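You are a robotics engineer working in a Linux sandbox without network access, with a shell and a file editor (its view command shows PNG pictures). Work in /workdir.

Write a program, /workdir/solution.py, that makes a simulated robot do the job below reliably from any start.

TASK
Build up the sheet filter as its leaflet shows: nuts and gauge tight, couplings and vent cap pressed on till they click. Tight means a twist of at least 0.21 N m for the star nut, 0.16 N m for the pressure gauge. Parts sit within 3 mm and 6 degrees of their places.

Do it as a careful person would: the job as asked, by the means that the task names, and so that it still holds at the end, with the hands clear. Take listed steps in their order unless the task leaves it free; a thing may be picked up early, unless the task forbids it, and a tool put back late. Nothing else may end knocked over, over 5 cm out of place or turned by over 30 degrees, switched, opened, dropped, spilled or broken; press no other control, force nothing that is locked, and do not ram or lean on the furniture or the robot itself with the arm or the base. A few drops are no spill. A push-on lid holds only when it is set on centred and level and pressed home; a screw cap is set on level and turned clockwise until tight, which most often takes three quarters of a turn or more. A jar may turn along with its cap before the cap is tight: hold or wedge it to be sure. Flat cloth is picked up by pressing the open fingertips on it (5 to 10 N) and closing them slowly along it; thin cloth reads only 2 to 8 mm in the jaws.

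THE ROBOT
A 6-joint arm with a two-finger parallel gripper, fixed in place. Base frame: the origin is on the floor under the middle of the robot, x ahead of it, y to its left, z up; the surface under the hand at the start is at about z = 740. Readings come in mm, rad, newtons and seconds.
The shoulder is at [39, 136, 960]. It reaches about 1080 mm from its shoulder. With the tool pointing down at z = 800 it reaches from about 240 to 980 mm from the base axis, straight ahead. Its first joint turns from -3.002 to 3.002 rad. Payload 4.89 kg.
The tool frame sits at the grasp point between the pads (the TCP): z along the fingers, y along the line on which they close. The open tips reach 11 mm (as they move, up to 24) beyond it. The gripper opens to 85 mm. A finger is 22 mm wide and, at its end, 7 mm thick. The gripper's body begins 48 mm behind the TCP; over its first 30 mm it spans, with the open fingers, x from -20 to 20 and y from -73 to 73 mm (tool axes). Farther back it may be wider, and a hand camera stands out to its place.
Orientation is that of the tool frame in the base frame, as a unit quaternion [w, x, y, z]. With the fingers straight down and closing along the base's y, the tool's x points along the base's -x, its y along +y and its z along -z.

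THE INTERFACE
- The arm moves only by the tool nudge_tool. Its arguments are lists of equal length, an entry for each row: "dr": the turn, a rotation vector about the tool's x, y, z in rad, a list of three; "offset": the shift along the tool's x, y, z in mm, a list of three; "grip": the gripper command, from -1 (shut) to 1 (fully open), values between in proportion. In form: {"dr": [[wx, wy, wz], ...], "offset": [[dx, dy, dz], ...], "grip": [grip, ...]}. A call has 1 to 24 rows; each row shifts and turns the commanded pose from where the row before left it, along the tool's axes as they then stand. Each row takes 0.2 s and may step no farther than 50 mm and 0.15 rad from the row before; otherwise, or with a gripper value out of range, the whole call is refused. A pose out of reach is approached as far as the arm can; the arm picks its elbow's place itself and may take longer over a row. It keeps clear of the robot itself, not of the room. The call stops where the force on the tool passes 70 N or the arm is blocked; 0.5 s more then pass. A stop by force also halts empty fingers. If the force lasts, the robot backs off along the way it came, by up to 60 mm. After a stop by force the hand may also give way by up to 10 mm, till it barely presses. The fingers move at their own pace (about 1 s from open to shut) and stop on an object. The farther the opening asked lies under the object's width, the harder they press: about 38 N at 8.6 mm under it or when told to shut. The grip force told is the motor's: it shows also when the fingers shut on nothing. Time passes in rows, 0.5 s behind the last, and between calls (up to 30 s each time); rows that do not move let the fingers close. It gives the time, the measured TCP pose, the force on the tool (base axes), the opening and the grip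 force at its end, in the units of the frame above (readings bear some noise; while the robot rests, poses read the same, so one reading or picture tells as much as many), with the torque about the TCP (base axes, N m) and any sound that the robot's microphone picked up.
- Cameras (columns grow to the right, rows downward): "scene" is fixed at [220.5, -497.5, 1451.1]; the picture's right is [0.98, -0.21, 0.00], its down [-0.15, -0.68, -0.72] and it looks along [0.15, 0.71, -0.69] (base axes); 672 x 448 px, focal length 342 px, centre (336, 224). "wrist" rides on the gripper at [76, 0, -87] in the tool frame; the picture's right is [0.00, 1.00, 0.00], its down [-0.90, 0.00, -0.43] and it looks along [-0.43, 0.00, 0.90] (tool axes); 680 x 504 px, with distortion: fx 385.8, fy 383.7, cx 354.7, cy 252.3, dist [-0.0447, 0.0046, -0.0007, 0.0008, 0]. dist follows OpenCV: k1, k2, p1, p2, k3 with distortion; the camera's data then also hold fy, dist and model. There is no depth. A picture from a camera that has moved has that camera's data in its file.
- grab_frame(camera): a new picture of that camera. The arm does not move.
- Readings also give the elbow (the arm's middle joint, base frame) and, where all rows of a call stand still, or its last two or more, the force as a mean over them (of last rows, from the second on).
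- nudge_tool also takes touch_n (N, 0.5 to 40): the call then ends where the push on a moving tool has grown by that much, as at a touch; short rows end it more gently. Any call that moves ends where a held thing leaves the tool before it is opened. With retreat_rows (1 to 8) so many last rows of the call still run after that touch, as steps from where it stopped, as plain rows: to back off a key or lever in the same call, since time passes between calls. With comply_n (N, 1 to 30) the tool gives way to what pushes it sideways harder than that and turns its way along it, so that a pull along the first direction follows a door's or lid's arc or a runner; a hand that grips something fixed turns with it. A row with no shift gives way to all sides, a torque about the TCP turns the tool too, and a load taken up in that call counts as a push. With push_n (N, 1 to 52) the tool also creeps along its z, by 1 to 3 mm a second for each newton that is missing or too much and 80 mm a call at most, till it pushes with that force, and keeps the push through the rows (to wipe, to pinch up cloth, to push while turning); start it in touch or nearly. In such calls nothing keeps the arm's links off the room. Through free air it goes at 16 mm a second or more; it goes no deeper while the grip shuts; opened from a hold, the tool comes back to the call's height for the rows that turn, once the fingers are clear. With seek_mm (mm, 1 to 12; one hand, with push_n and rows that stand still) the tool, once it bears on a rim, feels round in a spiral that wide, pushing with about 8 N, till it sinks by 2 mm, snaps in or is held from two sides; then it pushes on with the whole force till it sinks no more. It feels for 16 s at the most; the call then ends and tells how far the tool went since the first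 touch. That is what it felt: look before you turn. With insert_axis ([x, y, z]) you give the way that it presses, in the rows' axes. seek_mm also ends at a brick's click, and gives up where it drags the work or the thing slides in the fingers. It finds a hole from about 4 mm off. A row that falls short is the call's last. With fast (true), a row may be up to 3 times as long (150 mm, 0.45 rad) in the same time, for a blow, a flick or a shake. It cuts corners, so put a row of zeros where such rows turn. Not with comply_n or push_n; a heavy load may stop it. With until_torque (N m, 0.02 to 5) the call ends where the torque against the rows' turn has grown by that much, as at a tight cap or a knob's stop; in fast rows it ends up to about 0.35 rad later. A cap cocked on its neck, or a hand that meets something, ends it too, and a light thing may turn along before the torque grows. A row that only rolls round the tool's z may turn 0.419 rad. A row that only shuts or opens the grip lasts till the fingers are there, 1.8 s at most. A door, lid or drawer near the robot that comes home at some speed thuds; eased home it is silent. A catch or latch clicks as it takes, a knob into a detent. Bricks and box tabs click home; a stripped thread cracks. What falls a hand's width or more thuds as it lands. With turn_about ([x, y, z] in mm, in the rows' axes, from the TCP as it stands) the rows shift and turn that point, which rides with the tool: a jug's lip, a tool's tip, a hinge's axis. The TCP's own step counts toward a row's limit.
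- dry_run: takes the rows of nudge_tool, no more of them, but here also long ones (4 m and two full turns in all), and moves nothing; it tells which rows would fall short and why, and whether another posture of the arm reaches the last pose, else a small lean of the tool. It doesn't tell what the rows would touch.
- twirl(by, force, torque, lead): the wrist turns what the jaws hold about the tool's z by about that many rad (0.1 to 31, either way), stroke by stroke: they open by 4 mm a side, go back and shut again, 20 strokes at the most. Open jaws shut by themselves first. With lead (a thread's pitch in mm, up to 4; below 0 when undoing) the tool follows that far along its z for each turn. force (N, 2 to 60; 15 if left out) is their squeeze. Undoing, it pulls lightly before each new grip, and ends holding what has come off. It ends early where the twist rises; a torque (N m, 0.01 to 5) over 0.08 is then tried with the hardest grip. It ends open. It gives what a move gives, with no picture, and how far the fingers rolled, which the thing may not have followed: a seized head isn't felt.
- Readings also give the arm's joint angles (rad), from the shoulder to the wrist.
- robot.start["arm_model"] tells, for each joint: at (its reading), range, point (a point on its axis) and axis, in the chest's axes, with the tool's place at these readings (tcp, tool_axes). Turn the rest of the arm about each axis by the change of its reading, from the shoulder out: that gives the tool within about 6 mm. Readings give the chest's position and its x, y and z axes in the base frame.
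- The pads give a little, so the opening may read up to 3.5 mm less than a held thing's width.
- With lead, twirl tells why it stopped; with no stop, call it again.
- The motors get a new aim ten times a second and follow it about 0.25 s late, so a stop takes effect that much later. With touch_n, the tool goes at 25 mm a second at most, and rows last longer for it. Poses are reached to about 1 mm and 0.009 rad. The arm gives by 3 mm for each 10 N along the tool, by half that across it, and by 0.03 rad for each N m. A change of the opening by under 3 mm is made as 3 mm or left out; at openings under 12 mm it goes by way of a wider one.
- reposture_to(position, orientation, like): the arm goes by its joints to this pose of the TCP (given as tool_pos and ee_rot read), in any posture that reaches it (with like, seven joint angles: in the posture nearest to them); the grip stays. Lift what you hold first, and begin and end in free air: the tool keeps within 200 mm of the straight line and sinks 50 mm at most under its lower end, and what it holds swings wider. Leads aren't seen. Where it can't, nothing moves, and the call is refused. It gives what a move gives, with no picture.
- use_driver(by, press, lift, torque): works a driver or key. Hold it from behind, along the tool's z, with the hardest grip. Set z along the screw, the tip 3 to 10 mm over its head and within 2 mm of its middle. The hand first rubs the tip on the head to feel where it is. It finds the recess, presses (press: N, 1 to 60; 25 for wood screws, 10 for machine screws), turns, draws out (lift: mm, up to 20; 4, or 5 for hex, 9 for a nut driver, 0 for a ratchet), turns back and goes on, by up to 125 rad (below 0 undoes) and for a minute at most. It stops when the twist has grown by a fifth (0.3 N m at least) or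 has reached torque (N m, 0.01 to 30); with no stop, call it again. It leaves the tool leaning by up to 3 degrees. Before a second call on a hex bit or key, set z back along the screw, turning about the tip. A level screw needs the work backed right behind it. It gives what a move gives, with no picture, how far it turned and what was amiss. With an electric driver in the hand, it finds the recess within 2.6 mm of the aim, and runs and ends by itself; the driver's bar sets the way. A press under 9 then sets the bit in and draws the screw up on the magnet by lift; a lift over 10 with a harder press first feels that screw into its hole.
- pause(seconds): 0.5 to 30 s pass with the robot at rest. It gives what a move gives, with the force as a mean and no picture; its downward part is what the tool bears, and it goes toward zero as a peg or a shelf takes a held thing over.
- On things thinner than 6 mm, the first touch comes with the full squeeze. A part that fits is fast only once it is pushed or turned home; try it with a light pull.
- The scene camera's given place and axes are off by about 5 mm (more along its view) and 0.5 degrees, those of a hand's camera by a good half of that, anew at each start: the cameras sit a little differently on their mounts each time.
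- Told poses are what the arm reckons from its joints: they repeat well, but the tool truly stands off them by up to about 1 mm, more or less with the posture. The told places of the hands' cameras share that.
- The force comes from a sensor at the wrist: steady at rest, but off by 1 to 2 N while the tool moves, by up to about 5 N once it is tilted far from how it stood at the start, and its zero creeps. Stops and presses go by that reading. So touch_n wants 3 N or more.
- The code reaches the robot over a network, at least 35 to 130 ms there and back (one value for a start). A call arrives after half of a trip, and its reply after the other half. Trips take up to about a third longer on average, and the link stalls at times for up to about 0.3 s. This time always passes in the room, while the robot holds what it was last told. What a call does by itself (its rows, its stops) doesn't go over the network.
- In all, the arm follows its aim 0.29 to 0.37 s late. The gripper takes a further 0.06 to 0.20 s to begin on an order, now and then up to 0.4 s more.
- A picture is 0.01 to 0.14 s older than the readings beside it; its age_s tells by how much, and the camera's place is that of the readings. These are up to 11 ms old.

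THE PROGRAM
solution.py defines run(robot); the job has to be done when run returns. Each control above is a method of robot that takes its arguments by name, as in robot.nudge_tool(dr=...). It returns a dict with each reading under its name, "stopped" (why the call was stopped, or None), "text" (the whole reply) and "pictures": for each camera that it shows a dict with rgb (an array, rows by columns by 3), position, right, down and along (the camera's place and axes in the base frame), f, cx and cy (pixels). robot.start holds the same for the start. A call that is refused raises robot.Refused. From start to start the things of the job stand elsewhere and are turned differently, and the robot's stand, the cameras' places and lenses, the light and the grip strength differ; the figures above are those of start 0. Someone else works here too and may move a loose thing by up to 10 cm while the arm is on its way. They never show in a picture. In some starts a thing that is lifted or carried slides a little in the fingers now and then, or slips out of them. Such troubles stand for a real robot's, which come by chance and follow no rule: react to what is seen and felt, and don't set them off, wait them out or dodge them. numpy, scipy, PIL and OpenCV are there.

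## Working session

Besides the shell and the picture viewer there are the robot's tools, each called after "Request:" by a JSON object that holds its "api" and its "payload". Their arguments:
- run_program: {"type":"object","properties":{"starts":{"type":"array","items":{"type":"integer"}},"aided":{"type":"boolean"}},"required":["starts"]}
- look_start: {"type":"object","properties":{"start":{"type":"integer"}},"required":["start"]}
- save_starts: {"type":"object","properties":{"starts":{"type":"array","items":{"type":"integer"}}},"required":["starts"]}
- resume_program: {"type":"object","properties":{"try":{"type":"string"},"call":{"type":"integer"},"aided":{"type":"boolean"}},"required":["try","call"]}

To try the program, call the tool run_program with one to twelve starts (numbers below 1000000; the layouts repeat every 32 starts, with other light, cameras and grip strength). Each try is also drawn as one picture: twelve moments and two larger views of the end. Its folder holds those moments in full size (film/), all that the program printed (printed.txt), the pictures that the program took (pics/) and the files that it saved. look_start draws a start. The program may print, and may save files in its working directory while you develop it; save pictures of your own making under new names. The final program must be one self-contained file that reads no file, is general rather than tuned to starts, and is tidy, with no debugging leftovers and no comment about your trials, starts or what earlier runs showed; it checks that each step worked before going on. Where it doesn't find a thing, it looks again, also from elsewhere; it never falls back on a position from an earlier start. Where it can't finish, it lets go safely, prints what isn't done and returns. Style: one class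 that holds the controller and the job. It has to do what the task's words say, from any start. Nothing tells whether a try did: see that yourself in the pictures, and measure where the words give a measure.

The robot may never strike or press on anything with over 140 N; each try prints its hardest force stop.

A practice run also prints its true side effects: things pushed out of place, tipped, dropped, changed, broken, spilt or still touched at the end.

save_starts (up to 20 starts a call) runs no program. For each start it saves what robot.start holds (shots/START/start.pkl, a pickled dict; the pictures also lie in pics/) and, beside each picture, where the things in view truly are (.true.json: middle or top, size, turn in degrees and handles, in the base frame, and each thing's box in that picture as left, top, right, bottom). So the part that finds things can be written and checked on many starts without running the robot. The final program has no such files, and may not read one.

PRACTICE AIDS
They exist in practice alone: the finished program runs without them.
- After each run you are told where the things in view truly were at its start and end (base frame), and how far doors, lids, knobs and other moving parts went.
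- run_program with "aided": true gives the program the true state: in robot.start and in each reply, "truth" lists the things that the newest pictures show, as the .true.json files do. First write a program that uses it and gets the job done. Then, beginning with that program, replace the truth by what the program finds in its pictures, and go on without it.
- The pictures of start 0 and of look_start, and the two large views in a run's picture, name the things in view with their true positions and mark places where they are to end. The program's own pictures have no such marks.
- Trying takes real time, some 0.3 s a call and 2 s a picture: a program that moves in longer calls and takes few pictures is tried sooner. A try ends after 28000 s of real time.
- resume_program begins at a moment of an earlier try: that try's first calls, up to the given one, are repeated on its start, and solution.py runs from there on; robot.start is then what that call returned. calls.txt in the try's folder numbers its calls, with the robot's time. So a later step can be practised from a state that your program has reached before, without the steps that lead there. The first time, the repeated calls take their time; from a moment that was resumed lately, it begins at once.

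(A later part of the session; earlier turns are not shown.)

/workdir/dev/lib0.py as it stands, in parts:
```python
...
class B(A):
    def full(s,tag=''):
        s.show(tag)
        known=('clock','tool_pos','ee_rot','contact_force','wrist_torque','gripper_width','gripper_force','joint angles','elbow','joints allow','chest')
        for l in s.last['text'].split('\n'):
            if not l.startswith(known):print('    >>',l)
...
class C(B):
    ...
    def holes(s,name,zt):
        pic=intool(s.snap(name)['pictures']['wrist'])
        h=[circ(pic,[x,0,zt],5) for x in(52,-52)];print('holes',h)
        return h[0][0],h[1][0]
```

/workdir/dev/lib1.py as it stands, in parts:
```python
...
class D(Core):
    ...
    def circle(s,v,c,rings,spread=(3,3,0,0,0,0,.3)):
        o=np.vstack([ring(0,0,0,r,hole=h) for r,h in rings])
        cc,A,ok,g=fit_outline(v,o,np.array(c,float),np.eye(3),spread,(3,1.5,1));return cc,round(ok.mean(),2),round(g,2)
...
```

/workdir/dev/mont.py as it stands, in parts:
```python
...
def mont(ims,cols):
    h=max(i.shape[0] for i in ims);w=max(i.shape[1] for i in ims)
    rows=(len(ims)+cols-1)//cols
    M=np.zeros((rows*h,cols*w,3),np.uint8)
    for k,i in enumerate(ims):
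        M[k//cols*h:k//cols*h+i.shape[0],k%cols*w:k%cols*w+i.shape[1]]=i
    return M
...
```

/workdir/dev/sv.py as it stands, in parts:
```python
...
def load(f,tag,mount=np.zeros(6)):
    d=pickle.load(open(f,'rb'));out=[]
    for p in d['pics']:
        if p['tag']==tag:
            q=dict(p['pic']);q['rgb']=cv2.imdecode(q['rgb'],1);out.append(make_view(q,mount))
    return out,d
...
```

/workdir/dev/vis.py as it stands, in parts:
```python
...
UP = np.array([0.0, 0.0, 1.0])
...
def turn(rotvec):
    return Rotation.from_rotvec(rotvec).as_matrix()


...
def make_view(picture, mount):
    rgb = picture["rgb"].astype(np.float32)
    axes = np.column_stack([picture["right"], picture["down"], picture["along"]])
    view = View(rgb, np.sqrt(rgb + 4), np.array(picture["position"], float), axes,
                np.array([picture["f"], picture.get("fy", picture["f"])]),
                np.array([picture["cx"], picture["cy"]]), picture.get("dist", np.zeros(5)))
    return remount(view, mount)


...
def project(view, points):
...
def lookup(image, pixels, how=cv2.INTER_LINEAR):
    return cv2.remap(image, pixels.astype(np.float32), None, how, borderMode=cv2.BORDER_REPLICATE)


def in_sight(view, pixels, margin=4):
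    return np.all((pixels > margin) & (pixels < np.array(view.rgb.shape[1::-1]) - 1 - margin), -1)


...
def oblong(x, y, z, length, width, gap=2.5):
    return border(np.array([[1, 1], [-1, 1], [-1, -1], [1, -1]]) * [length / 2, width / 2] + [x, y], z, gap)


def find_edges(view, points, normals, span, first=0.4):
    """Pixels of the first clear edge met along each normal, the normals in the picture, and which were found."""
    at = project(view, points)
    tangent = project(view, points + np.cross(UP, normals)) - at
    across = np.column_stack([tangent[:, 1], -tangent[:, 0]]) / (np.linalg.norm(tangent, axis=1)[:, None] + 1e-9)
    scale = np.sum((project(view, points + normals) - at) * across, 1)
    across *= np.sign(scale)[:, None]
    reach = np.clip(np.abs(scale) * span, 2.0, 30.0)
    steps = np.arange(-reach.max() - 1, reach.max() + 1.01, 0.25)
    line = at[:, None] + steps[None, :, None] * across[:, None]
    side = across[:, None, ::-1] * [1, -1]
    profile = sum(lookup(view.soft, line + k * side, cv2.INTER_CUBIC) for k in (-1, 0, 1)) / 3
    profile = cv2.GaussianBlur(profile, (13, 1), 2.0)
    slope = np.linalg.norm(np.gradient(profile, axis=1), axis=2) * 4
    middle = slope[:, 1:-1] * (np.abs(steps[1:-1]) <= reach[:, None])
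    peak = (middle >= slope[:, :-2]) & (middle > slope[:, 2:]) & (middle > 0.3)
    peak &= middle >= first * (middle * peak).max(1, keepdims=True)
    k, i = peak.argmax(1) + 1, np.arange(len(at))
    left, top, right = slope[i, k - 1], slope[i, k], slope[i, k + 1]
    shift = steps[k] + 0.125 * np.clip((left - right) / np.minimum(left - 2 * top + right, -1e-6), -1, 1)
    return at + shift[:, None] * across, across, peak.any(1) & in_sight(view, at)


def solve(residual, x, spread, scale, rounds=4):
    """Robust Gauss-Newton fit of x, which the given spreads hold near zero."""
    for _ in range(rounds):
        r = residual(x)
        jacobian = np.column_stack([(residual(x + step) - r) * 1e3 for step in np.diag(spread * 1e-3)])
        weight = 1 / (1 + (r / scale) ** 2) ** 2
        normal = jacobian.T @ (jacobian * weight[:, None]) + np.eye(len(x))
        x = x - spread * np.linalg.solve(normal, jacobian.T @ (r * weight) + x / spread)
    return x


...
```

View /workdir/dev/a.png

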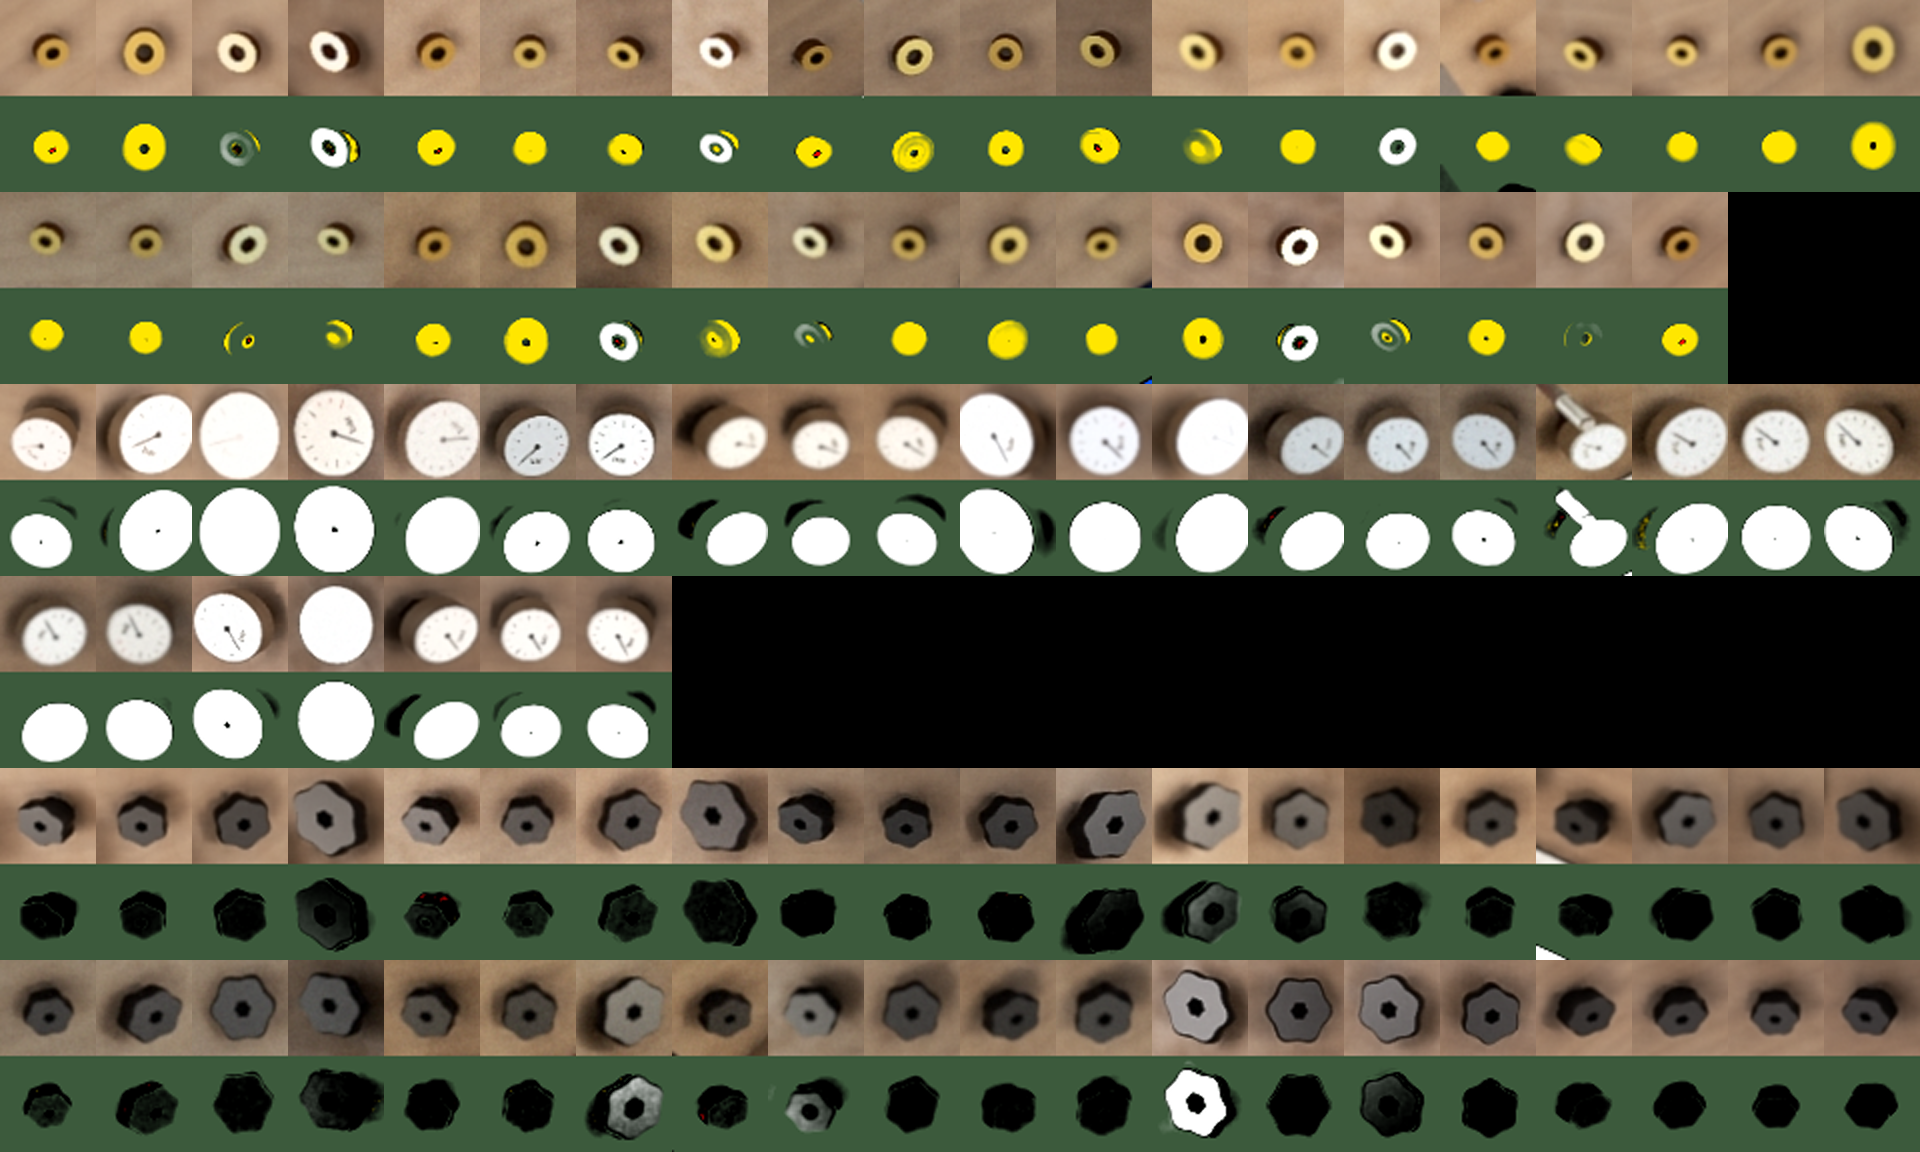

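```bash
cd /workdir; export OMP_NUM_THREADS=1 OPENBLAS_NUM_THREADS=1; cat > dev/t.py <<'E'
from dev.sv import *
ours={'filter sheet','vent cap','pressure gauge','thrust collar','filter plate','pressure cover','hose coupling','star nut'}
seen={}
for s in range(32):
    th={}
    for f in glob.glob(f'shots/{s}/pics/*.true.json'):
        for t in json.load(open(f))['things']: th[(t['name'],*t['centre'])]=t
    for f in glob.glob(f'runs/*_start{s}/survey.pkl'):
        for t in pickle.load(open(f,'rb'))['truth']:th[(t['name'],*t['centre'])]=t
    def pts(t):
        a=turn(UP*np.radians(t['yaw']));return (np.array(t['centre'])+oblong(0,0,0,*t['size'][:2],2)[:,:3]@a.T)[:,:2]
    out=[]
    for t in th.values():
        if t['name'] not in ours:
            seen.setdefault(t['name'],(t['size'],t['foot_top_z']))
            if t['name']=='sheet rest':continue
            d=min((np.linalg.norm(pts(t)-q['centre'][:2],axis=1).min(),q['name']) for q in th.values() if q['name'] in ours)
            if d[0]<110:out.append('%s-%s %d'%(t['name'][:8],d[1][-6:],d[0]))
    print(s,out)
for k in seen:print(k,seen[k])
C=pickle.load(open('dev/cal.pkl','rb'))
ims=[]
for f in FILES:
    V,d=load(f,'survey',C[f][2]);o,A,_=C[f]
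    g=np.stack(np.meshgrid(np.arange(-600,700,2.),np.arange(500,-480,-2.),[0.]),-1)[:,:,0];W=o+g@A.T
    st=[]
    for v in V:
        p=project(v,W);im=lookup(v.rgb,p);im[~in_sight(v,p)|((p[...,1]>310)&(np.abs(p[...,0]-355)>120))]=np.nan;st.append(im)
    ims.append(np.nan_to_num(np.nanmedian(st,0))[...,::-1].astype(np.uint8))
cv2.imwrite('dev/a.png',mont(ims[:9],3))
E
python -m dev.t 2>&1 | grep -v Warn
```

```text
  ims.append(np.nan_to_num(np.nanmedian(st,0))[...,::-1].astype(np.uint8))
0 ['mash bag-ar nut 94', 'filter l-nt cap 34']
1 ['mash bag-ar nut 53', 'must cup-collar 64', 'filter l-nt cap 43']
2 []
3 []
4 ['mash bag-ar nut 100', 'must cup-collar 66', 'filter l- sheet 46']
5 []
6 []
7 []
8 []
9 []
10 []
11 ['must cup-collar 68', 'filter l-collar 57']
12 []
13 []
14 []
15 []
16 []
17 []
18 []
19 ['filter l-ar nut 76']
20 ['filter l-upling 47']
21 ['mash bag-collar 106', 'filter l-nt cap 36']
22 []
23 []
24 []
25 []
26 ['must cup-ar nut 98', 'filter l- sheet 62']
27 []
28 []
29 ['filter l- sheet 57', 'must cup-collar 70']
30 []
31 []
sheet rest ([72.0, 300.0, 12.0], [740.0, 752.0])
mash bag ([100.0, 49.0, 52.0], [740.0, 792.0])
must cup ([48.0, 48.0, 42.0], [740.0, 782.0])
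filter leaflet ([420.0, 193.0, 265.0], [740.0, 1005.0])
silver-hooped basket half ([170.0, 68.0, 72.0], [740.0, 812.0])
black-hooped basket half ([170.0, 68.0, 72.0], [740.0, 812.0])
```

View /workdir/dev/a.png

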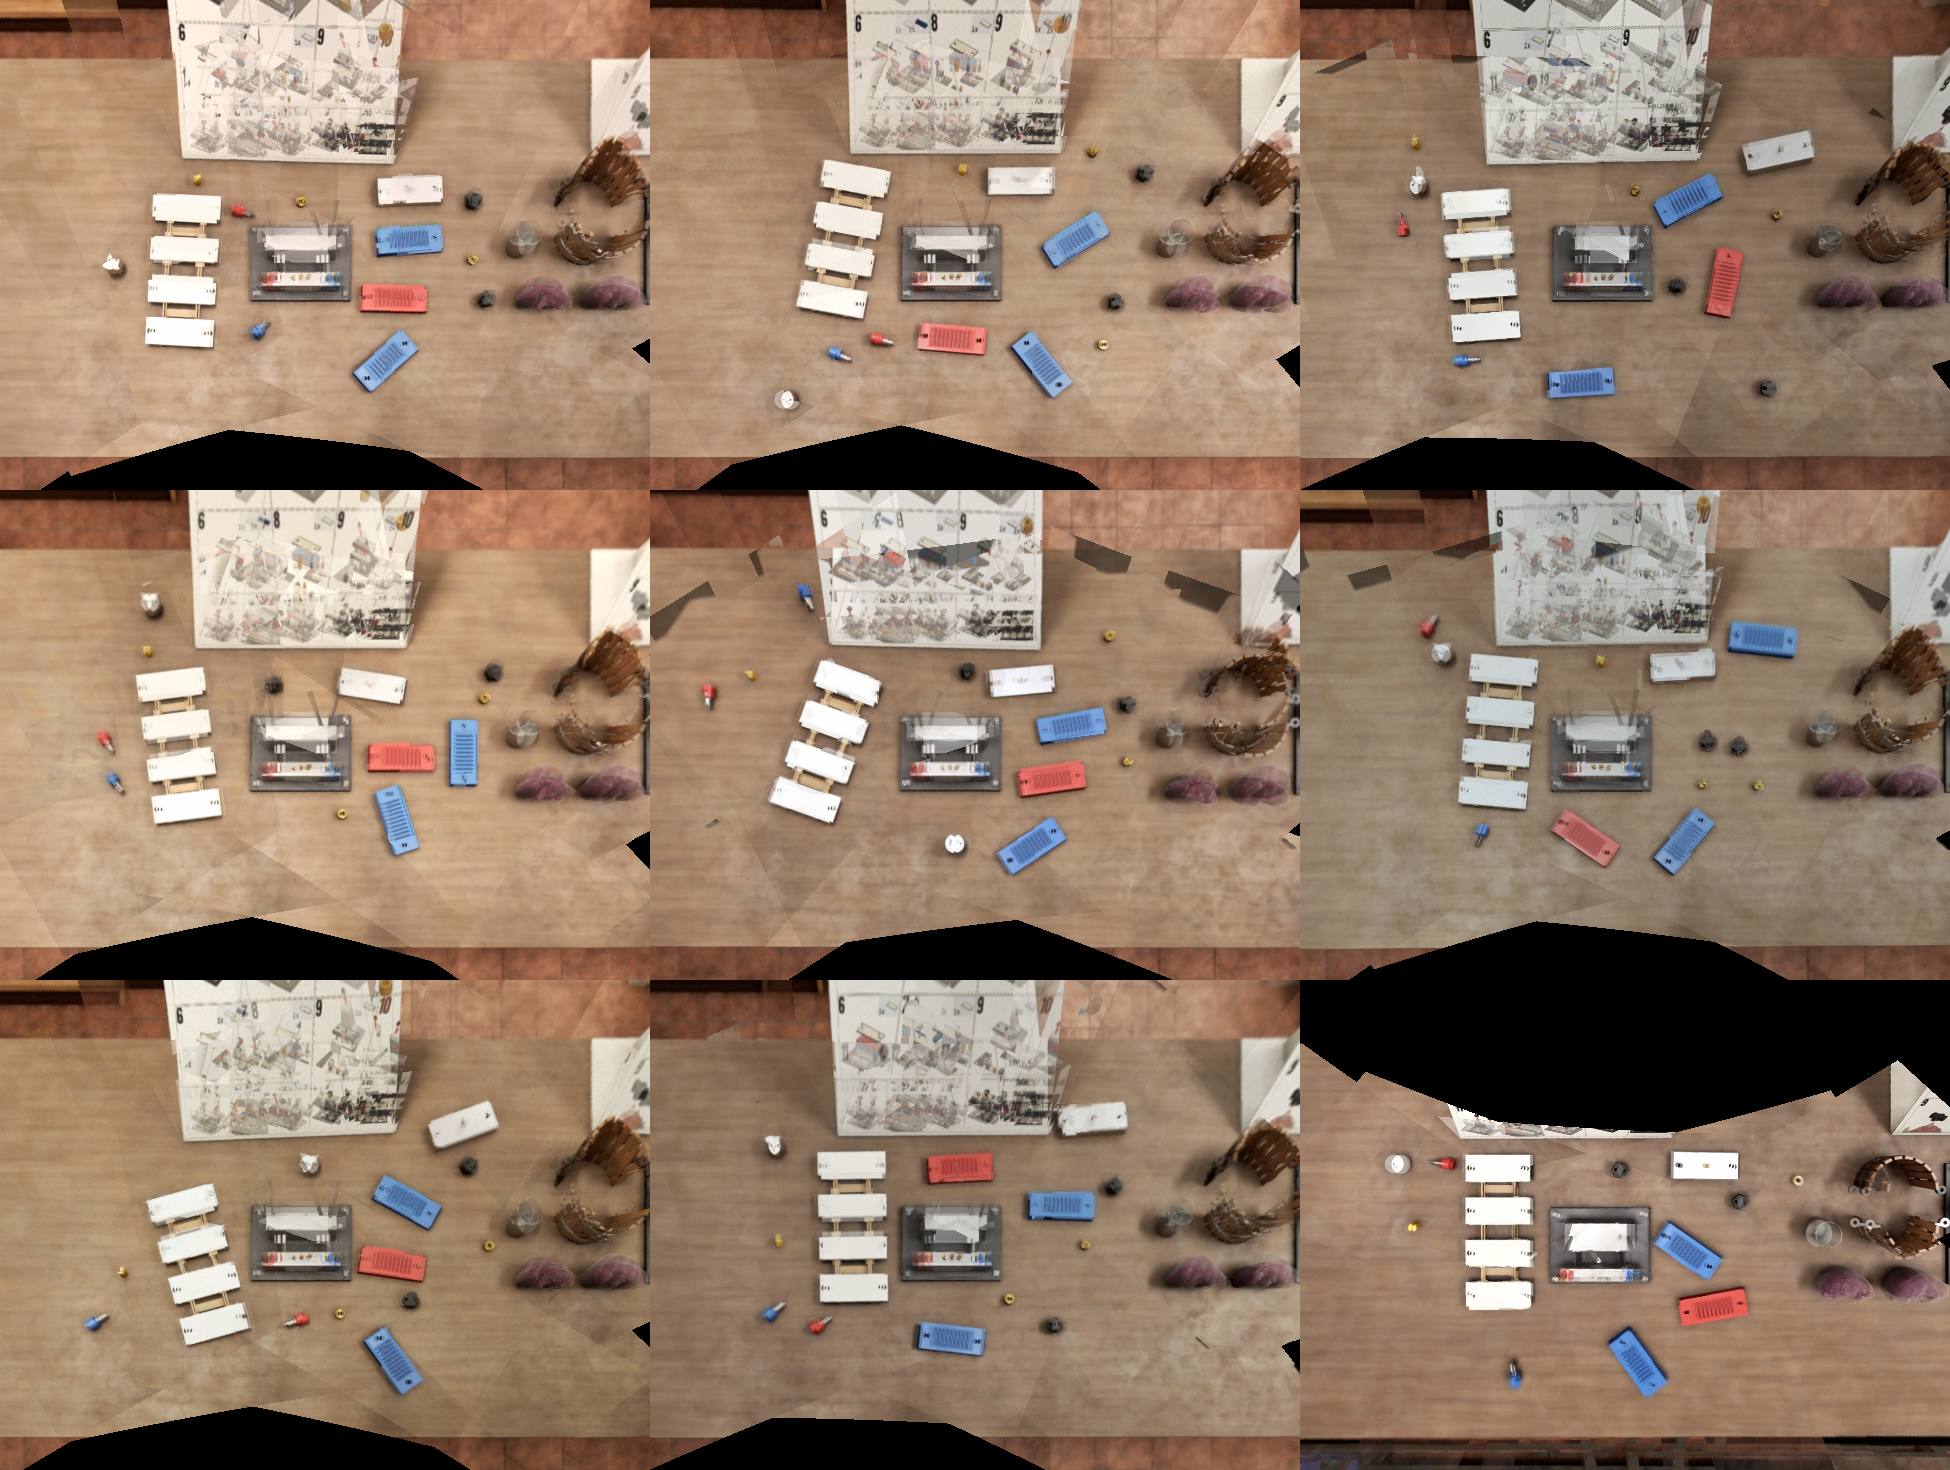

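```bash
cd /workdir; export OMP_NUM_THREADS=1 OPENBLAS_NUM_THREADS=1; mkdir -p old; cp dev/*.py old/; mkdir -p src; cat > src/a_shapes.py <<'E'
"""Builds up the sheet filter as its leaflet shows. Lengths are in mm, angles in rad."""
from collections import namedtuple
from itertools import combinations, product

import cv2
import numpy as np
from scipy.spatial.transform import Rotation

UP = np.array([0.0, 0.0, 1.0])
TABLE = 740.0


# ---------------------------------------------------------------- geometry

def turn(rotvec):
    return Rotation.from_rotvec(rotvec).as_matrix()


def rotvec(axes):
    return Rotation.from_matrix(axes).as_rotvec()


def heading(angle):
    return np.stack([np.cos(angle), np.sin(angle), np.zeros_like(angle)], -1)


def bearing(vector):
    return np.arctan2(vector[..., 1], vector[..., 0])


def length(vector):
    return np.linalg.norm(vector, axis=-1)


def ramp(value, low, high):
    return np.clip((value - low) / (high - low), 0, 1)


def ring(x, y, z, radius, count=32, hole=False, ripple=0.0):
    """Points of a circle, or with ripple of a six-lobed star, each with the normal that leads off the face."""
    angle = (np.arange(count) + 0.5) * 2 * np.pi / count
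    out = heading(angle - np.arctan(-6 * ripple * np.sin(6 * angle) / radius))
    points = [x, y, z] + (radius + ripple * np.cos(6 * angle))[:, None] * heading(angle)
    return np.hstack([points, -out if hole else out])


def oblong(x, y, z, long, wide, gap=2.5):
    """Points of a rectangle, each with the normal that leads off the face."""
    rows = []
    for out, reach, side in zip(heading(np.arange(4) * np.pi / 2), [long, wide] * 2, [wide, long] * 2):
        for along in np.linspace(2 - side / 2, side / 2 - 2, round(side / gap)):
            rows.append([*([x, y, z] + out * reach / 2 + np.cross(UP, out) * along), *out])
    return np.array(rows)


# ---------------------------------------------------------------- the parts

# A part's frame has its origin in the middle of its foot and z up, as the part sits in the filter.
# profile: (radius, top) of each cylinder from the foot up; bores: (radius, height) of openings; rests: tilts in
# degrees in which it can lie; cues: (tint, radius) of the patches that give it away; width, grip: where the jaws
# take it; bite: how far the tips go past that height; squeeze: how far under the width the jaws are sent.
Shape = namedtuple("Shape", "height width grip bite squeeze cues profile bores rests ripple", defaults=[(), (), (), 0])
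SHAPES = {
    "sheet": Shape(4, 52, 2, 3.5, 3, "white"),
    "blue plate": Shape(12, 52, 6, 3.5, 9, "blue"),
    "red plate": Shape(12, 52, 6, 3.5, 9, "red"),
    "cover": Shape(14, 52, 7, 3.5, 9, "white"),
    "collar": Shape(9, 19.3, 4.5, 3.5, 9, [("yellow", 9), ("dark", 4.5)], [(9.65, 9)], [(4.4, 0), (4.4, 9)], (0, 90)),
    "nut": Shape(20, 28.7, 14, 7, 9, [("black", 15), ("dark", 12)], [(9, 8), (14.8, 20)], [(4, 0), (4, 20)],
                 (0, 53, 90, 180), 1.2),
    "gauge": Shape(30, 35.4, 22, 5, 9, [("white", 15)], [(7.5, 14), (17.7, 30)], [(4, 0)], (0, 54, 90, 180)),
    "vent cap": Shape(18, 16, 9, 3.5, 6, [("yellow", 9)], [(8, 18)], [(4, 0)], (0, 90, 180)),
    "blue coupling": Shape(44, 21, 12, 6, 9, [("blue", 11)], [(10.5, 23), (5, 44)], [(5, 0)], (0, 90)),
    "red coupling": Shape(44, 21, 12, 6, 9, [("red", 11)], [(10.5, 23), (5, 44)], [(5, 0)], (0, 90)),
}
FLAT_LENGTH, HOLE_SPACING = 130.0, 104.0
FLAT_FACE = np.vstack([oblong(0, 0, 0, FLAT_LENGTH, 52), ring(52, 0, 0, 4.9, hole=True), ring(-52, 0, 0, 4.9, hole=True)])

# The filter's frame has its origin on the table between the rods, x from the red port's side to the blue one's,
# and y away from the manifold.
BASE_EDGES = np.vstack([oblong(0, -28, 7.2, 198, 147.3, 6), oblong(0, -74, 29.2, 147, 25, 6),
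                        oblong(0, 0, 37.2, 128.8, 51, 6), ring(60, -74, 31, 12.5, 20), ring(-60, -74, 31, 12.5, 20)])
BASE_MARKS = np.vstack([ring(52, 0, 128, 3.3), ring(-52, 0, 128, 3.3), ring(60, -74, 44, 4.1, 20),
                        ring(-60, -74, 44, 4.1, 20), ring(0, -74, 39.4, 3, 12)])
Part = namedtuple("Part", "kind place axes score")


def rims(shape):
    """The circles of a turned part, the top face's last."""
    rows, low = [], 0
    for radius, top in shape.profile:
        ripple = shape.ripple * (top == shape.height)
        rows += [ring(0, 0, z, radius, round(3.3 * radius), ripple=ripple) for z in (low, top)]
        low = top
    return rows


def top_face(shape):
    if not shape.profile:
        return FLAT_FACE + [0, 0, shape.height, 0, 0, 0]
    return np.vstack([rims(shape)[-1]] + [ring(0, 0, z, radius, 20, True) for radius, z in shape.bores if z])


def hull(shape):
    """Points that span the part."""
    if shape.profile:
        return np.vstack(rims(shape))[::4, :3]
    return np.array(list(product(np.linspace(-65, 65, 9), (-26, 0, 26), (0, shape.height))))
E
cat > src/b_vision.py <<'E'


# ---------------------------------------------------------------- pictures

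View = namedtuple("View", "origin axes camera soft tints weight")
Fit = namedtuple("Fit", "place axes hits mount")
CELL, ZONE_CORNER, ZONE_CELLS = 2.0, np.array([-620.0, -420.0, 0.0]), (600, 400)


def tints(rgb):
    """How much each pixel looks red, blue, yellow, white, black and dark, with the table's wood as the reference."""
    log = np.log(cv2.GaussianBlur(rgb, (0, 0), 0.6) + 12)
    colour = np.stack([log[..., 0] - log[..., 1], log[..., 1] - log[..., 2], log[..., 1]], -1)
    wood = colour[(np.abs(colour[..., :2] - 0.2).max(-1) < 0.12) & (colour[..., 2] > 4.2)]
    wood = np.median(wood, 0) if len(wood) > 5000 else np.float32([0.2, 0.2, 4.9])
    warm, gold, light = np.moveaxis(colour - wood, -1, 0)
    blue = ramp(-warm - gold, 0.55, 0.75)
    grey = ramp(-warm - gold, 0.12, 0.25) * (1 - blue)
    return {"red": ramp(warm - np.maximum(gold, 0), 0.17, 0.35), "blue": blue,
            "yellow": ramp(gold - 0.5 * np.maximum(warm, 0), 0.12, 0.3), "white": grey * ramp(light, -0.2, 0.1),
            "black": np.maximum(grey * ramp(-light, -0.1, 0.2), ramp(-light, 0.8, 1.2)), "dark": -log.max(-1)}


def make_view(picture, mount):
    """A wrist picture without its distortion; weight is zero on the open fingers and toward the horizon."""
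    size = picture["rgb"].shape[1::-1]
    camera = np.array([[picture["f"], 0, picture["cx"]], [0, picture.get("fy", picture["f"]), picture["cy"]], [0, 0, 1]])
    maps = cv2.initUndistortRectifyMap(camera, np.array(picture.get("dist", np.zeros(5)), float), None, camera, size,
                                       cv2.CV_32FC1)
    rgb = cv2.remap(picture["rgb"], *maps, cv2.INTER_CUBIC, borderMode=cv2.BORDER_REPLICATE).astype(np.float32)
    axes = np.column_stack([picture["right"], picture["down"], picture["along"]])
    rays = np.dstack([*np.meshgrid(*map(np.arange, size)), np.ones(size[::-1])]) @ np.linalg.inv(camera).T
    weight = ramp(-(rays @ axes[2]) / length(rays), 0.35, 0.6) * ((rays[..., 1] < 0.12) | (np.abs(rays[..., 0]) < 0.28))
    view = View(np.array(picture["position"], float), axes, camera, np.sqrt(rgb + 4), tints(rgb), np.float32(weight))
    return remount(view, mount)


def remount(view, mount):
    return view._replace(origin=view.origin + view.axes @ mount[:3], axes=view.axes @ turn(mount[3:6]))


def project(view, points):
    local = (points - view.origin) @ view.axes @ view.camera.T
    return np.clip(local[..., :2] / np.maximum(local[..., 2:], 1.0), -5000, 5000)


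def unproject(view, pixel, height):
    ray = view.axes @ np.linalg.solve(view.camera, [*pixel, 1])
    return view.origin + ray * (height - view.origin[2]) / min(ray[2], -1e-3)


def lookup(image, pixels, how=cv2.INTER_LINEAR):
    rows = np.float32(pixels).reshape(-1, pixels.shape[-2], 2)
    return cv2.remap(image, rows, None, how).reshape(pixels.shape[:-1] + image.shape[2:])


def best_views(views, place, radius, count=3):
    """The views that show all round the place, the sharpest first."""
    around = place + ring(0, 0, 0, radius, 8)[:, :3]
    merit = np.array([lookup(view.weight, project(view, around)).min() / length(view.origin - place) for view in views])
    return [views[k] for k in np.argsort(-merit)[:count] if merit[k] > 0]


def mosaic(views, tint, frame, height):
    """The mean of a tint over the views, on a level plane round the filter, and how much the views weigh there."""
    total = 0
    for view in views:
        plane = np.column_stack([CELL * frame.axes[:, :2], frame.place + frame.axes @ ZONE_CORNER + height * UP - view.origin])
        total += cv2.warpPerspective(cv2.merge([view.tints[tint] * view.weight, view.weight]),
                                     view.camera @ view.axes.T @ plane, ZONE_CELLS, flags=cv2.WARP_INVERSE_MAP + 1)
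    return total[..., 0] / (total[..., 1] + 1e-9), total[..., 1]


def patches(views, tint, radius, frame, top):
    """Places up to a height at which the views agree on a round patch of the tint, the clearest first."""
    heights, contrast = np.arange(4.0, top, 4.0), []
    for height in heights:
        mean, weight = mosaic(views, tint, frame, height)
        seen = np.float32(weight > 0.05)
        inner, outer = (cv2.GaussianBlur(mean * seen, (0, 0), blur) / (cv2.GaussianBlur(seen, (0, 0), blur) + 1e-6)
                        for blur in (0.5 * radius / CELL, 1.4 * radius / CELL))
        contrast.append((inner - outer) * ramp(weight, 0.7, 1.4) - 0.0005 * height)
    best, level = np.max(contrast, 0), np.argmax(contrast, 0)
    rows, columns = np.nonzero((best > 0.2) & (best == cv2.dilate(best, np.ones((int(radius) // 2 * 2 + 3,) * 2))))
    local = ZONE_CORNER + np.column_stack([CELL * columns, CELL * rows, heights[level[rows, columns]]])
    return (frame.place + local @ frame.axes.T)[np.argsort(-best[rows, columns])]


def find_edges(view, points, tangents, normals, span):
    """Pixels of the first clear edge met along each normal, the normals in the picture, and which were found."""
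    at = project(view, points)
    along = project(view, points + tangents) - at
    across = along[:, ::-1] * [1, -1] / (length(along)[:, None] + 1e-9)
    scale = np.sum((project(view, points + normals) - at) * across, 1)
    across *= np.sign(scale)[:, None]
    reach = np.clip(np.abs(scale) * span, 2.0, 30.0)
    steps = np.arange(-reach.max() - 1, reach.max() + 1.01, 0.25)
    line = at[:, None] + steps[None, :, None] * across[:, None]
    profile = sum(lookup(view.soft, line + k * across[:, None, ::-1] * [1, -1], cv2.INTER_CUBIC) for k in (-1, 0, 1)) / 3
    slope = length(np.gradient(cv2.GaussianBlur(profile, (13, 1), 2.0), axis=1)) * 4
    middle = slope[:, 1:-1] * (np.abs(steps[1:-1]) <= reach[:, None])
    peak = (middle >= slope[:, :-2]) & (middle > slope[:, 2:]) & (middle > 0.3)
    peak &= middle >= 0.4 * (middle * peak).max(1, keepdims=True)
    i, k = np.arange(len(at)), peak.argmax(1) + 1
    left, top, right = slope[i, k - 1], slope[i, k], slope[i, k + 1]
    shift = steps[k] + 0.125 * np.clip((left - right) / np.minimum(left - 2 * top + right, -1e-6), -1, 1)
    inside = np.all((at > 4) & (at < np.array(view.weight.shape[::-1]) - 5), 1)
    return at + shift[:, None] * across, across, peak.any(1) & inside


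def solve(residual, x, spread, scale):
    """Robust Gauss-Newton fit of x, which the given spreads hold near zero."""
    for _ in range(4):
        r = residual(x)
        jacobian = np.column_stack([(residual(x + step) - r) * 1e3 for step in np.diag(spread * 1e-3)])
        weight = 1 / (1 + (r / scale) ** 2) ** 2
        normal = jacobian.T @ (jacobian * weight[:, None]) + np.eye(len(x))
        x = x - spread * np.linalg.solve(normal, jacobian.T @ (r * weight) + x / spread)
    return x


def fit_outline(views, outline, place, axes, spread, spans):
    """Lays an outline on the pictures' edges, looking as far as each span in turn. As far as spread lets each, it
    fits the shift (3), the turn (3), the outline's growth and, if spread goes on, the camera's mount (6)."""
    spread = np.array(spread, float) + 1e-6
    x = np.zeros(len(spread))

    def posed(x):
        turned = axes @ turn(x[3:6])
        normals = outline[:, 3:] @ turned.T
        return place + axes @ x[:3] + outline[:, :3] @ turned.T + x[6] * normals, turned[:, 2], normals

    def mounted(x):
        return [remount(view, x[7:]) for view in views] if len(x) > 7 else views

    def residual(x):
        points = posed(x)[0]
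        return np.concatenate([np.sum((project(view, points) - edges) * across, 1) * clear
                               for view, (edges, across, clear) in zip(mounted(x), found)])

    for span in spans:
        points, up, normals = posed(x)
        found = [find_edges(view, points, np.cross(up, normals), normals, span) for view in mounted(x)]
        x = solve(residual, x, spread, max(0.8, 0.6 * span * views[0].camera[0, 0] / length(place - views[0].origin)))
    hits = np.concatenate([clear for _, _, clear in found]) & (np.abs(residual(x)) < 1.0)
    return Fit(place + axes @ x[:3], axes @ turn(x[3:6]), hits.mean(), x[7:])


def edge_field(soft):
    """Per pixel the doubled direction of the colour's change as a complex number, of size 1 on a clear edge."""
    soft = cv2.GaussianBlur(soft, (0, 0), 0.8)
    change = cv2.Sobel(soft, -1, 1, 0, scale=1 / 8) + 1j * cv2.Sobel(soft, -1, 0, 1, scale=1 / 8)
    strength = np.sum(np.abs(change) ** 2, -1)
    return np.sum(change ** 2, -1) / (cv2.dilate(strength, np.ones((3, 3))) + 0.1)


def edge_marks(view, points, tangents):
    """The pixels of edge points, and the factors that turn the edge field there into agreement."""
    at = project(view, points)
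    along = (project(view, points + tangents) - at) @ [1, 1j]
    return at, -(np.conj(along) / (np.abs(along) + 1e-9)) ** 2


def find_base(view):
    """The filter's frame from its red and blue disc, or None."""
    discs = []
    for tint in ("red", "blue"):
        _, _, stats, middles = cv2.connectedComponentsWithStats(np.uint8(view.tints[tint] * view.weight > 0.4))
        discs.append([unproject(view, middle, TABLE + 31) for area, middle in zip(stats[:, 4], middles) if 30 < area < 2500])
    fits = []
    for red, blue in product(*discs):
        if abs(length(blue - red) - 120) < 14:
            axes = turn(UP * bearing(blue - red))
            fits.append(fit_outline([view], BASE_EDGES, (red + blue) / 2 - axes @ [0, -74, 31], axes,
                                    [8, 8, 4, 0, 0, 0.08, 0.3], (12, 7, 4, 2)))
    return max((fit for fit in fits if fit.hits > 0.5), key=lambda fit: fit.hits, default=None)


def find_leaflet(views, frame):
    """The middle of the leaflet's front edge on the table, and its axes."""
    white, weight = mosaic(views, "white", frame, 0)
    best = None
    for angle in np.radians(np.arange(-6, 6.1, 1)):
        local = turn(UP * angle)
        columns, rows, _ = np.moveaxis((np.dstack([*np.meshgrid(*[np.arange(-115, 116)] * 2), np.zeros((231, 231))]) @ local), -1, 0)
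        inner, outer = (np.abs(columns) < 105) & (rows > 0) & (rows < 8), (np.abs(columns) < 113) & (rows > -4) & (rows < 8)
        score = cv2.filter2D(white * (weight > 0.3), -1, np.float32(2.5 * inner - 1.5 * outer) / inner.sum())
        row, column = np.unravel_index(score.argmax(), score.shape)
        if best is None or score.max() > best.score:
            place = frame.place + frame.axes @ (ZONE_CORNER + [CELL * column, CELL * row, 0])
            best = Part("leaflet", place, frame.axes @ local, score.max())
    return best


def find_flats(views, holes):
    """Sheets, plates and the cover, level or leaning, from pairs of their holes."""
    found = []
    fields = {id(view): edge_field(cv2.GaussianBlur(view.soft, (0, 0), 1.5)) for view in views}
    face = FLAT_FACE[:-64]
    for a, b in combinations(holes, 2):
        place, span = (a + b) / 2, length(b - a)
        if abs(span - HOLE_SPACING) > 6 or abs(a[2] - b[2]) > 95:
            continue
        x = (b - a) / span
        level = np.column_stack([x, heading(bearing(x) + np.pi / 2), np.cross(x, heading(bearing(x) + np.pi / 2))])
        seen = best_views(views, place, 45)
        if len(seen) < 2 or any(length(place - part.place) < 20 and abs(x @ part.axes[:, 0]) > 0.95 for part in found):
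            continue

        def agreement(axes):
            total = 0
            for view in seen:
                at, factor = edge_marks(view, place + face[:, :3] @ axes.T, np.cross(UP, face[:, 3:]) @ axes.T)
                field = fields[id(view)]
                total += np.mean(lookup(field.real, at) * factor.real - lookup(field.imag, at) * factor.imag)
            return total / len(seen)

        axes = max((level @ turn([roll, 0, 0]) for roll in np.radians(np.arange(-60, 61, 10))), key=agreement)
        if agreement(axes) < 0.25:
            continue
        fit = fit_outline(seen, FLAT_FACE, place, axes, [3, 3, 4, 0.15, 0.05, 0.03, 0.3], (4, 2.5, 1.5, 1))
        kind = flat_kind(seen, fit)
        if fit.hits > 0.5:
            found.append(Part(kind, fit.place - SHAPES[kind].height * fit.axes[:, 2], fit.axes, fit.hits))
    return found


def flat_kind(views, fit):
    """Plates tell by their colour, the cover by its nipple."""
    face = fit.place + oblong(0, 0, 0, 80, 40, 8)[:, :3] @ fit.axes.T
    for tint in ("blue", "red"):
        if np.mean([lookup(view.tints[tint], project(view, face)) for view in views]) > 0.3:
            return tint + " plate"
    nipple = fit.place + np.vstack([ring(0, 0, z, 3, 8) for z in (2, 6, 10)])[:, :3] @ fit.axes.T
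    contrast = [length(lookup(view.soft, project(view, nipple)) - np.median(lookup(view.soft, project(view, face)), 0))
                for view in views]
    return "cover" if np.mean(contrast) > 2.5 else "sheet"


def close_up(view, place):
    """The view turned toward a place and scaled to 0.7 mm a pixel there, with its edge field as the picture."""
    along = (place - view.origin) / length(place - view.origin)
    axes = view.axes @ Rotation.align_vectors([along @ view.axes], [UP])[0].as_matrix()
    focal = length(place - view.origin) / 0.7
    camera = np.array([[focal, 0, 70], [0, focal, 70], [0, 0, 1]])
    soft = cv2.warpPerspective(view.soft, camera @ axes.T @ view.axes @ np.linalg.inv(view.camera), (141, 141),
                               flags=cv2.INTER_CUBIC, borderMode=cv2.BORDER_REPLICATE)
    return view._replace(axes=axes, camera=camera, soft=edge_field(soft))


def seen_edges(shape, circles, eye):
    """The points and tangents of a turned part's rims and flanks that show from eye, all in the part's frame."""
    rows = [np.hstack([circles[:, :3], np.cross(UP, circles[:, 3:])])]
    radii, tops = np.array(shape.profile).T
    for radius, low, top in zip(radii, [0, *tops], tops):
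        for flank in radius * heading(bearing(eye) + np.array([-1, 1]) * np.arccos(min(radius / length(eye[:2]), 1))):
            rows.append([[*flank[:2], z, *UP] for z in np.arange(low + 1, top, 2 / (length(eye[:2]) / length(eye) + 0.01))])
    rows = np.vstack(rows)
    ray = rows[:, None, :3] + np.arange(1.5, 40, 1.5)[:, None] * eye / length(eye)
    solid = np.array([0, *radii - [0.4] * (len(radii) - 1) - 0, 0]) if False else np.array([0, *(radii - 0.4), 0])
    solid[-2] -= shape.ripple
    hidden = length(ray[..., :2]) < solid[np.searchsorted([0.2, *(tops - 0.2)], ray[..., 2])]
    return np.hsplit(rows[~hidden.any(1)], 2)


def match_turned(views, kind, place):
    """The pose near a place, out of those in which a turned part can lie, that explains the most edges."""
    shape = SHAPES[kind]
    middle = shape.height / 2 * UP
    circles = np.vstack(rims(shape) + [ring(0, 0, z, radius, 14) for radius, z in shape.bores])
    crops = [close_up(view, place) for view in views]
    windows = [np.lib.stride_tricks.sliding_window_view(crop.soft, (41, 41)) for crop in crops]
    places = place + np.stack(np.meshgrid(*[np.arange(-9.6, 9.7, 0.8)] * 2, np.arange(-9, 9.1)), -1).reshape(-1, 3)
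    shifts = [np.clip(np.rint(project(crop, places)).astype(int) - 50, 0, 40) for crop in crops]
    best, most = None, -np.inf
    for tilt in shape.rests:
        yaws = np.arange(0, 360, 12) if tilt % 180 else np.arange(0, 60 if shape.ripple else 1, 10)
        for yaw in yaws:
            axes = Rotation.from_euler("ZYZ", [yaw, tilt, 30], degrees=True).as_matrix()
            total, count = 0, 0
            for crop, window, shift in zip(crops, windows, shifts):
                points, tangents = seen_edges(shape, circles, (crop.origin - place) @ axes + middle)
                at, factor = edge_marks(crop, place + (points - middle) @ axes.T, tangents @ axes.T)
                columns, rows = np.clip(np.rint(at).astype(int) - 20, 0, 100).T
                total += np.tensordot(factor, window[rows, columns], 1).real[shift[:, 1], shift[:, 0]]
                count += len(at)
            aloft = places[:, 2] + ((hull(shape) - middle) @ axes[2]).min() - TABLE
            merit = (total / count - 0.08 * ramp(aloft, 1.5, 3) - (aloft < -1.5) - 0.2) * np.sqrt(count)
            k = merit.argmax()
            if merit[k] > most:
                best, most = Part(kind, places[k] - axes @ middle, axes, total[k] / count), merit[k]
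    return best
E
python - <<'E'
s=open('/workdir/src/b_vision.py').read()
s=s.replace("np.array([0, *radii - [0.4] * (len(radii) - 1) - 0, 0]) if False else ","")
open('/workdir/src/b_vision.py','w').write(s)
E
cat > dev/sv.py <<'E'
import pickle,json,sys,time,glob,os
for f in sorted(glob.glob('src/[a-z]_*.py')):exec(compile(open(f).read(),f,'exec'))
from dev.mont import mont
np.set_printoptions(precision=2,suppress=True,linewidth=200)
def load(f,tag,mount=np.zeros(6)):
    d=pickle.load(open(f,'rb'));out=[]
    for p in d['pics']:
        if p['tag']==tag:
            q=dict(p['pic']);q['rgb']=cv2.imdecode(q['rgb'],1);out.append(make_view(q,mount))
    return out,d
FILES=sorted(glob.glob('runs/*/survey.pkl'))
def paint(t):
    im=np.zeros(t['red'].shape+(3,));im[:]=(60,90,60)
    for k,c in dict(white=(255,255,255),black=(0,0,0),red=(0,0,255),blue=(255,80,0),yellow=(0,230,255)).items():im+=(np.array(c)-im)*t[k][...,None]
    return im.astype(np.uint8)
def bgr(v):return np.clip(v.soft[...,::-1]**2-4,0,255).astype(np.uint8).copy()
def overlay(v,outlines,k=3,box=None,col=(0,255,0)):
    im=cv2.resize(bgr(v),None,fx=k,fy=k,interpolation=cv2.INTER_CUBIC);P=[]
    for pts in outlines:
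        p=(project(v,pts)+.5)*k-.5;P.append(p)
        for q in p:cv2.circle(im,(int(q[0]*16),int(q[1]*16)),16,col,-1,cv2.LINE_AA,4)
    if box=='auto':
        P=np.vstack(P);a=np.maximum(P.min(0)-30,0).astype(int);b=(P.max(0)+30).astype(int);im=im[a[1]:b[1],a[0]:b[0]]
    return im
NAME={'sheet':'filter sheet','blue plate':'filter plate','red plate':'filter plate','cover':'pressure cover','collar':'thrust collar','nut':'star nut','gauge':'pressure gauge','vent cap':'vent cap','blue coupling':'hose coupling','red coupling':'hose coupling'}
def err(p,truth):
    h=SHAPES[p.kind].height+11*(p.kind=='cover');c=p.place+p.axes[:,2]*h/2
    t=min((t for t in truth if t['name']==NAME[p.kind]),key=lambda t:length(c-t['centre']),default=None)
    return (np.full(3,999.),None) if t is None else (c-t['centre'],t)
E
cat > dev/t.py <<'E'
from dev.sv import *
C=pickle.load(open('dev/cal.pkl','rb'))
for f in FILES[int(sys.argv[1]):int(sys.argv[2])]:
    V,d=load(f,'survey',C[f][2]);fr=Part('base',C[f][0],C[f][1],1);t=time.time()
    L=find_leaflet(V,fr);tl=[t for t in d['truth'] if t['name']=='filter leaflet'][0]
    print(f,'leaflet',(np.array(tl['centre'])-L.place)@L.axes,round(np.degrees(bearing(L.axes[:,0]))-tl['yaw'],1),round(float(L.score),2),round(time.time()-t,1))
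    def ok(P):
        l=(P-L.place)@L.axes;return P[~((np.abs(l[:,0])<215)&(l[:,1]>-3)&(l[:,1]<200))]
    t=time.time();H=ok(patches(V,'dark',4.5,fr,40));t1=time.time();F=find_flats(V,H)
    print(' holes',len(H),round(t1-t,1),round(time.time()-t1,1),[(p.kind,round(float(p.score),2),round(float(length(err(p,d['truth'])[0])),1)) for p in F])
    for k,s in SHAPES.items():
        if not s.profile:continue
        t=time.time();out=[];n=0
        for cue in s.cues:
            P=ok(patches(V,*cue,fr,40));n+=len(P)
            for p in P[:40]:
                S=best_views(V,p,25)
                if len(S)>=2:out.append(match_turned(S,k,p))
        out.sort(key=lambda p:-p.score);u=[]
        for p in out:
            if all(length(p.place-q.place)>12 for q in u):u.append(p)
        print(' ',k,n,round(time.time()-t,1),[(round(float(p.score),2),round(float(length(err(p,d['truth'])[0])),1),int(np.degrees(np.arccos(p.axes[2,2].round(4))))) for p in u[:4]])
E
python -m dev.t 0 2
```

```text
runs/019_start1/survey.pkl leaflet [ -1.17  94.5  133.  ] 0.1 0.81 0.1
 holes 154 0.3 3.5 [('cover', 0.99, 1.2), ('blue plate', 0.98, 1.5), ('blue plate', 0.96, 1.2), ('sheet', 0.95, 1.8), ('sheet', 0.97, 1.1), ('sheet', 0.97, 1.5), ('sheet', 0.96, 1.4), ('red plate', 1.0, 1.6), ('cover', 0.6, 287.4), ('red plate', 0.58, 34.1), ('cover', 0.58, 337.1), ('cover', 0.59, 275.9), ('cover', 0.65, 297.8), ('sheet', 0.68, 233.3)]
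  collar 160 2.7 [(0.67, 1.1, 0), (0.58, 2.0, 0), (0.38, 200.9, 90), (0.34, 242.0, 90)]
  nut 67 10.0 [(0.58, 1.3, 0), (0.56, 2.2, 0), (0.32, 352.8, 53), (0.32, 377.3, 53)]
  gauge 35 5.4 [(0.4, 13.0, 180), (0.22, 188.5, 90), (0.2, 323.6, 90), (0.2, 159.4, 53)]
  vent cap 6 0.6 [(0.68, 1.5, 0), (0.31, 342.8, 0), (0.3, 211.5, 0), (0.29, 258.2, 0)]
  blue coupling 12 1.2 [(0.32, 2.0, 90), (0.2, 285.4, 90), (0.2, 161.9, 0), (0.19, 235.4, 90)]
  red coupling 8 1.0 [(0.31, 2.3, 90), (0.17, 87.1, 0), (0.15, 326.8, 90), (0.14, 208.3, 90)]
runs/020_start0/survey.pkl leaflet [ -0.6   95.39 133.  ] -0.1 0.77 0.2
 holes 151 0.3 3.3 [('blue plate', 1.0, 1.7), ('blue plate', 0.97, 0.9), ('cover', 0.97, 1.1), ('sheet', 0.96, 1.0), ('sheet', 0.97, 1.5), ('sheet', 0.92, 1.2), ('red plate', 1.0, 1.2), ('sheet', 0.99, 1.9), ('blue plate', 0.52, 32.3), ('cover', 0.56, 267.8), ('cover', 0.62, 258.3), ('cover', 0.56, 299.0), ('cover', 0.52, 232.6), ('cover', 0.57, 303.8), ('cover', 0.71, 268.8), ('sheet', 0.68, 213.6)]
  collar 156 2.7 [(0.65, 0.9, 0), (0.61, 0.8, 0), (0.35, 530.2, 90), (0.34, 120.1, 90)]
  nut 62 10.4 [(0.55, 0.8, 0), (0.53, 1.4, 0), (0.3, 196.0, 90), (0.28, 136.8, 90)]
  gauge 39 6.1 [(0.48, 15.0, 0), (0.26, 524.7, 0), (0.24, 476.1, 90), (0.23, 401.3, 90)]
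  vent cap 5 0.5 [(0.66, 0.5, 0), (0.35, 245.4, 90), (0.32, 444.8, 0), (0.31, 235.4, 0)]
  blue coupling 12 1.2 [(0.33, 1.4, 90), (0.22, 353.2, 90), (0.19, 289.0, 90), (0.19, 279.5, 90)]
  red coupling 10 1.1 [(0.27, 1.1, 90), (0.23, 112.1, 90), (0.23, 167.6, 90), (0.22, 795.0, 90)]
```

```bash
cd /workdir; export OMP_NUM_THREADS=1 OPENBLAS_NUM_THREADS=1; sed -i 's/    middle = shape.height \/ 2 \* UP/    middle, place = shape.grip * UP, place - 0.12 * shape.height * UP/' src/b_vision.py; cat > dev/t2.py <<'E'
from dev.sv import *
C=pickle.load(open('dev/cal.pkl','rb'));ims=[]
for f in FILES[:5]:
  V,d=load(f,'survey',C[f][2]);V+=load(f,'cal',C[f][2])[0];fr=Part('base',C[f][0],C[f][1],1)
  for k in ('red coupling','gauge'):
    s=SHAPES[k]
    P=patches(V,*s.cues[0],fr,40)
    R=[(match_turned(best_views(V,p,25),k,p),p) for p in P if len(best_views(V,p,25))>1 and length(err(Part(k,p,np.eye(3),0),d['truth'])[0][:2])<20]
    r,p=max(R,key=lambda r:r[0].score);print(k,r.score,err(r,d['truth'])[0],err(r,d['truth'])[1]['yaw'],np.degrees(bearing(r.axes[:,2])),r.axes[2,2])
    for v in best_views(V,p,25)[:2]:
        c=close_up(v,p);H=c.camera@c.axes.T@v.axes@np.linalg.inv(v.camera)
        c2=c._replace(soft=cv2.warpPerspective(v.soft,H,(141,141),flags=cv2.INTER_CUBIC))
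        circles=np.vstack(rims(s))
        pts,_=seen_edges(s,circles,(v.origin-r.place)@r.axes)
        a=overlay(c2,[r.place+pts@r.axes.T],4)[100:460,100:460]
        ims.append(a)
cv2.imwrite('dev/a.png',mont(ims,4))
E
python -m dev.t2
```

```text
red coupling 0.30458646517443577 [ 1.06 -0.07  1.72] -60.0 -59.99999999999999 2.7755575615628914e-16
gauge 0.6317622142773917 [ 0.82 -1.28  0.4 ] 126.0 0.0 1.0
red coupling 0.17244287429695768 [-6.78 11.61  5.72] -63.0 0.0 1.0
gauge 0.6803888793373578 [0.77 0.18 1.4 ] -73.0 0.0 1.0
red coupling 0.27511210884902315 [ 3.17 -3.04  1.72] 52.0 47.99999999999999 2.7755575615628914e-16
gauge 0.5732754664945972 [ 1.7  -0.39  0.4 ] 140.0 0.0 1.0
red coupling 0.2746718680050351 [-1.47  0.1   0.72] -104.0 -108.00000000000001 2.220446049250313e-16
gauge 0.6060246012104729 [-1.3  -0.64 -0.6 ] -107.0 0.0 1.0
red coupling 0.3093101636616327 [ 0.51 -2.07  1.72] 176.0 180.0 7.632783294297951e-17
gauge 0.5975538019824252 [ 1.23 -0.91 -0.6 ] -173.0 0.0 1.0
```

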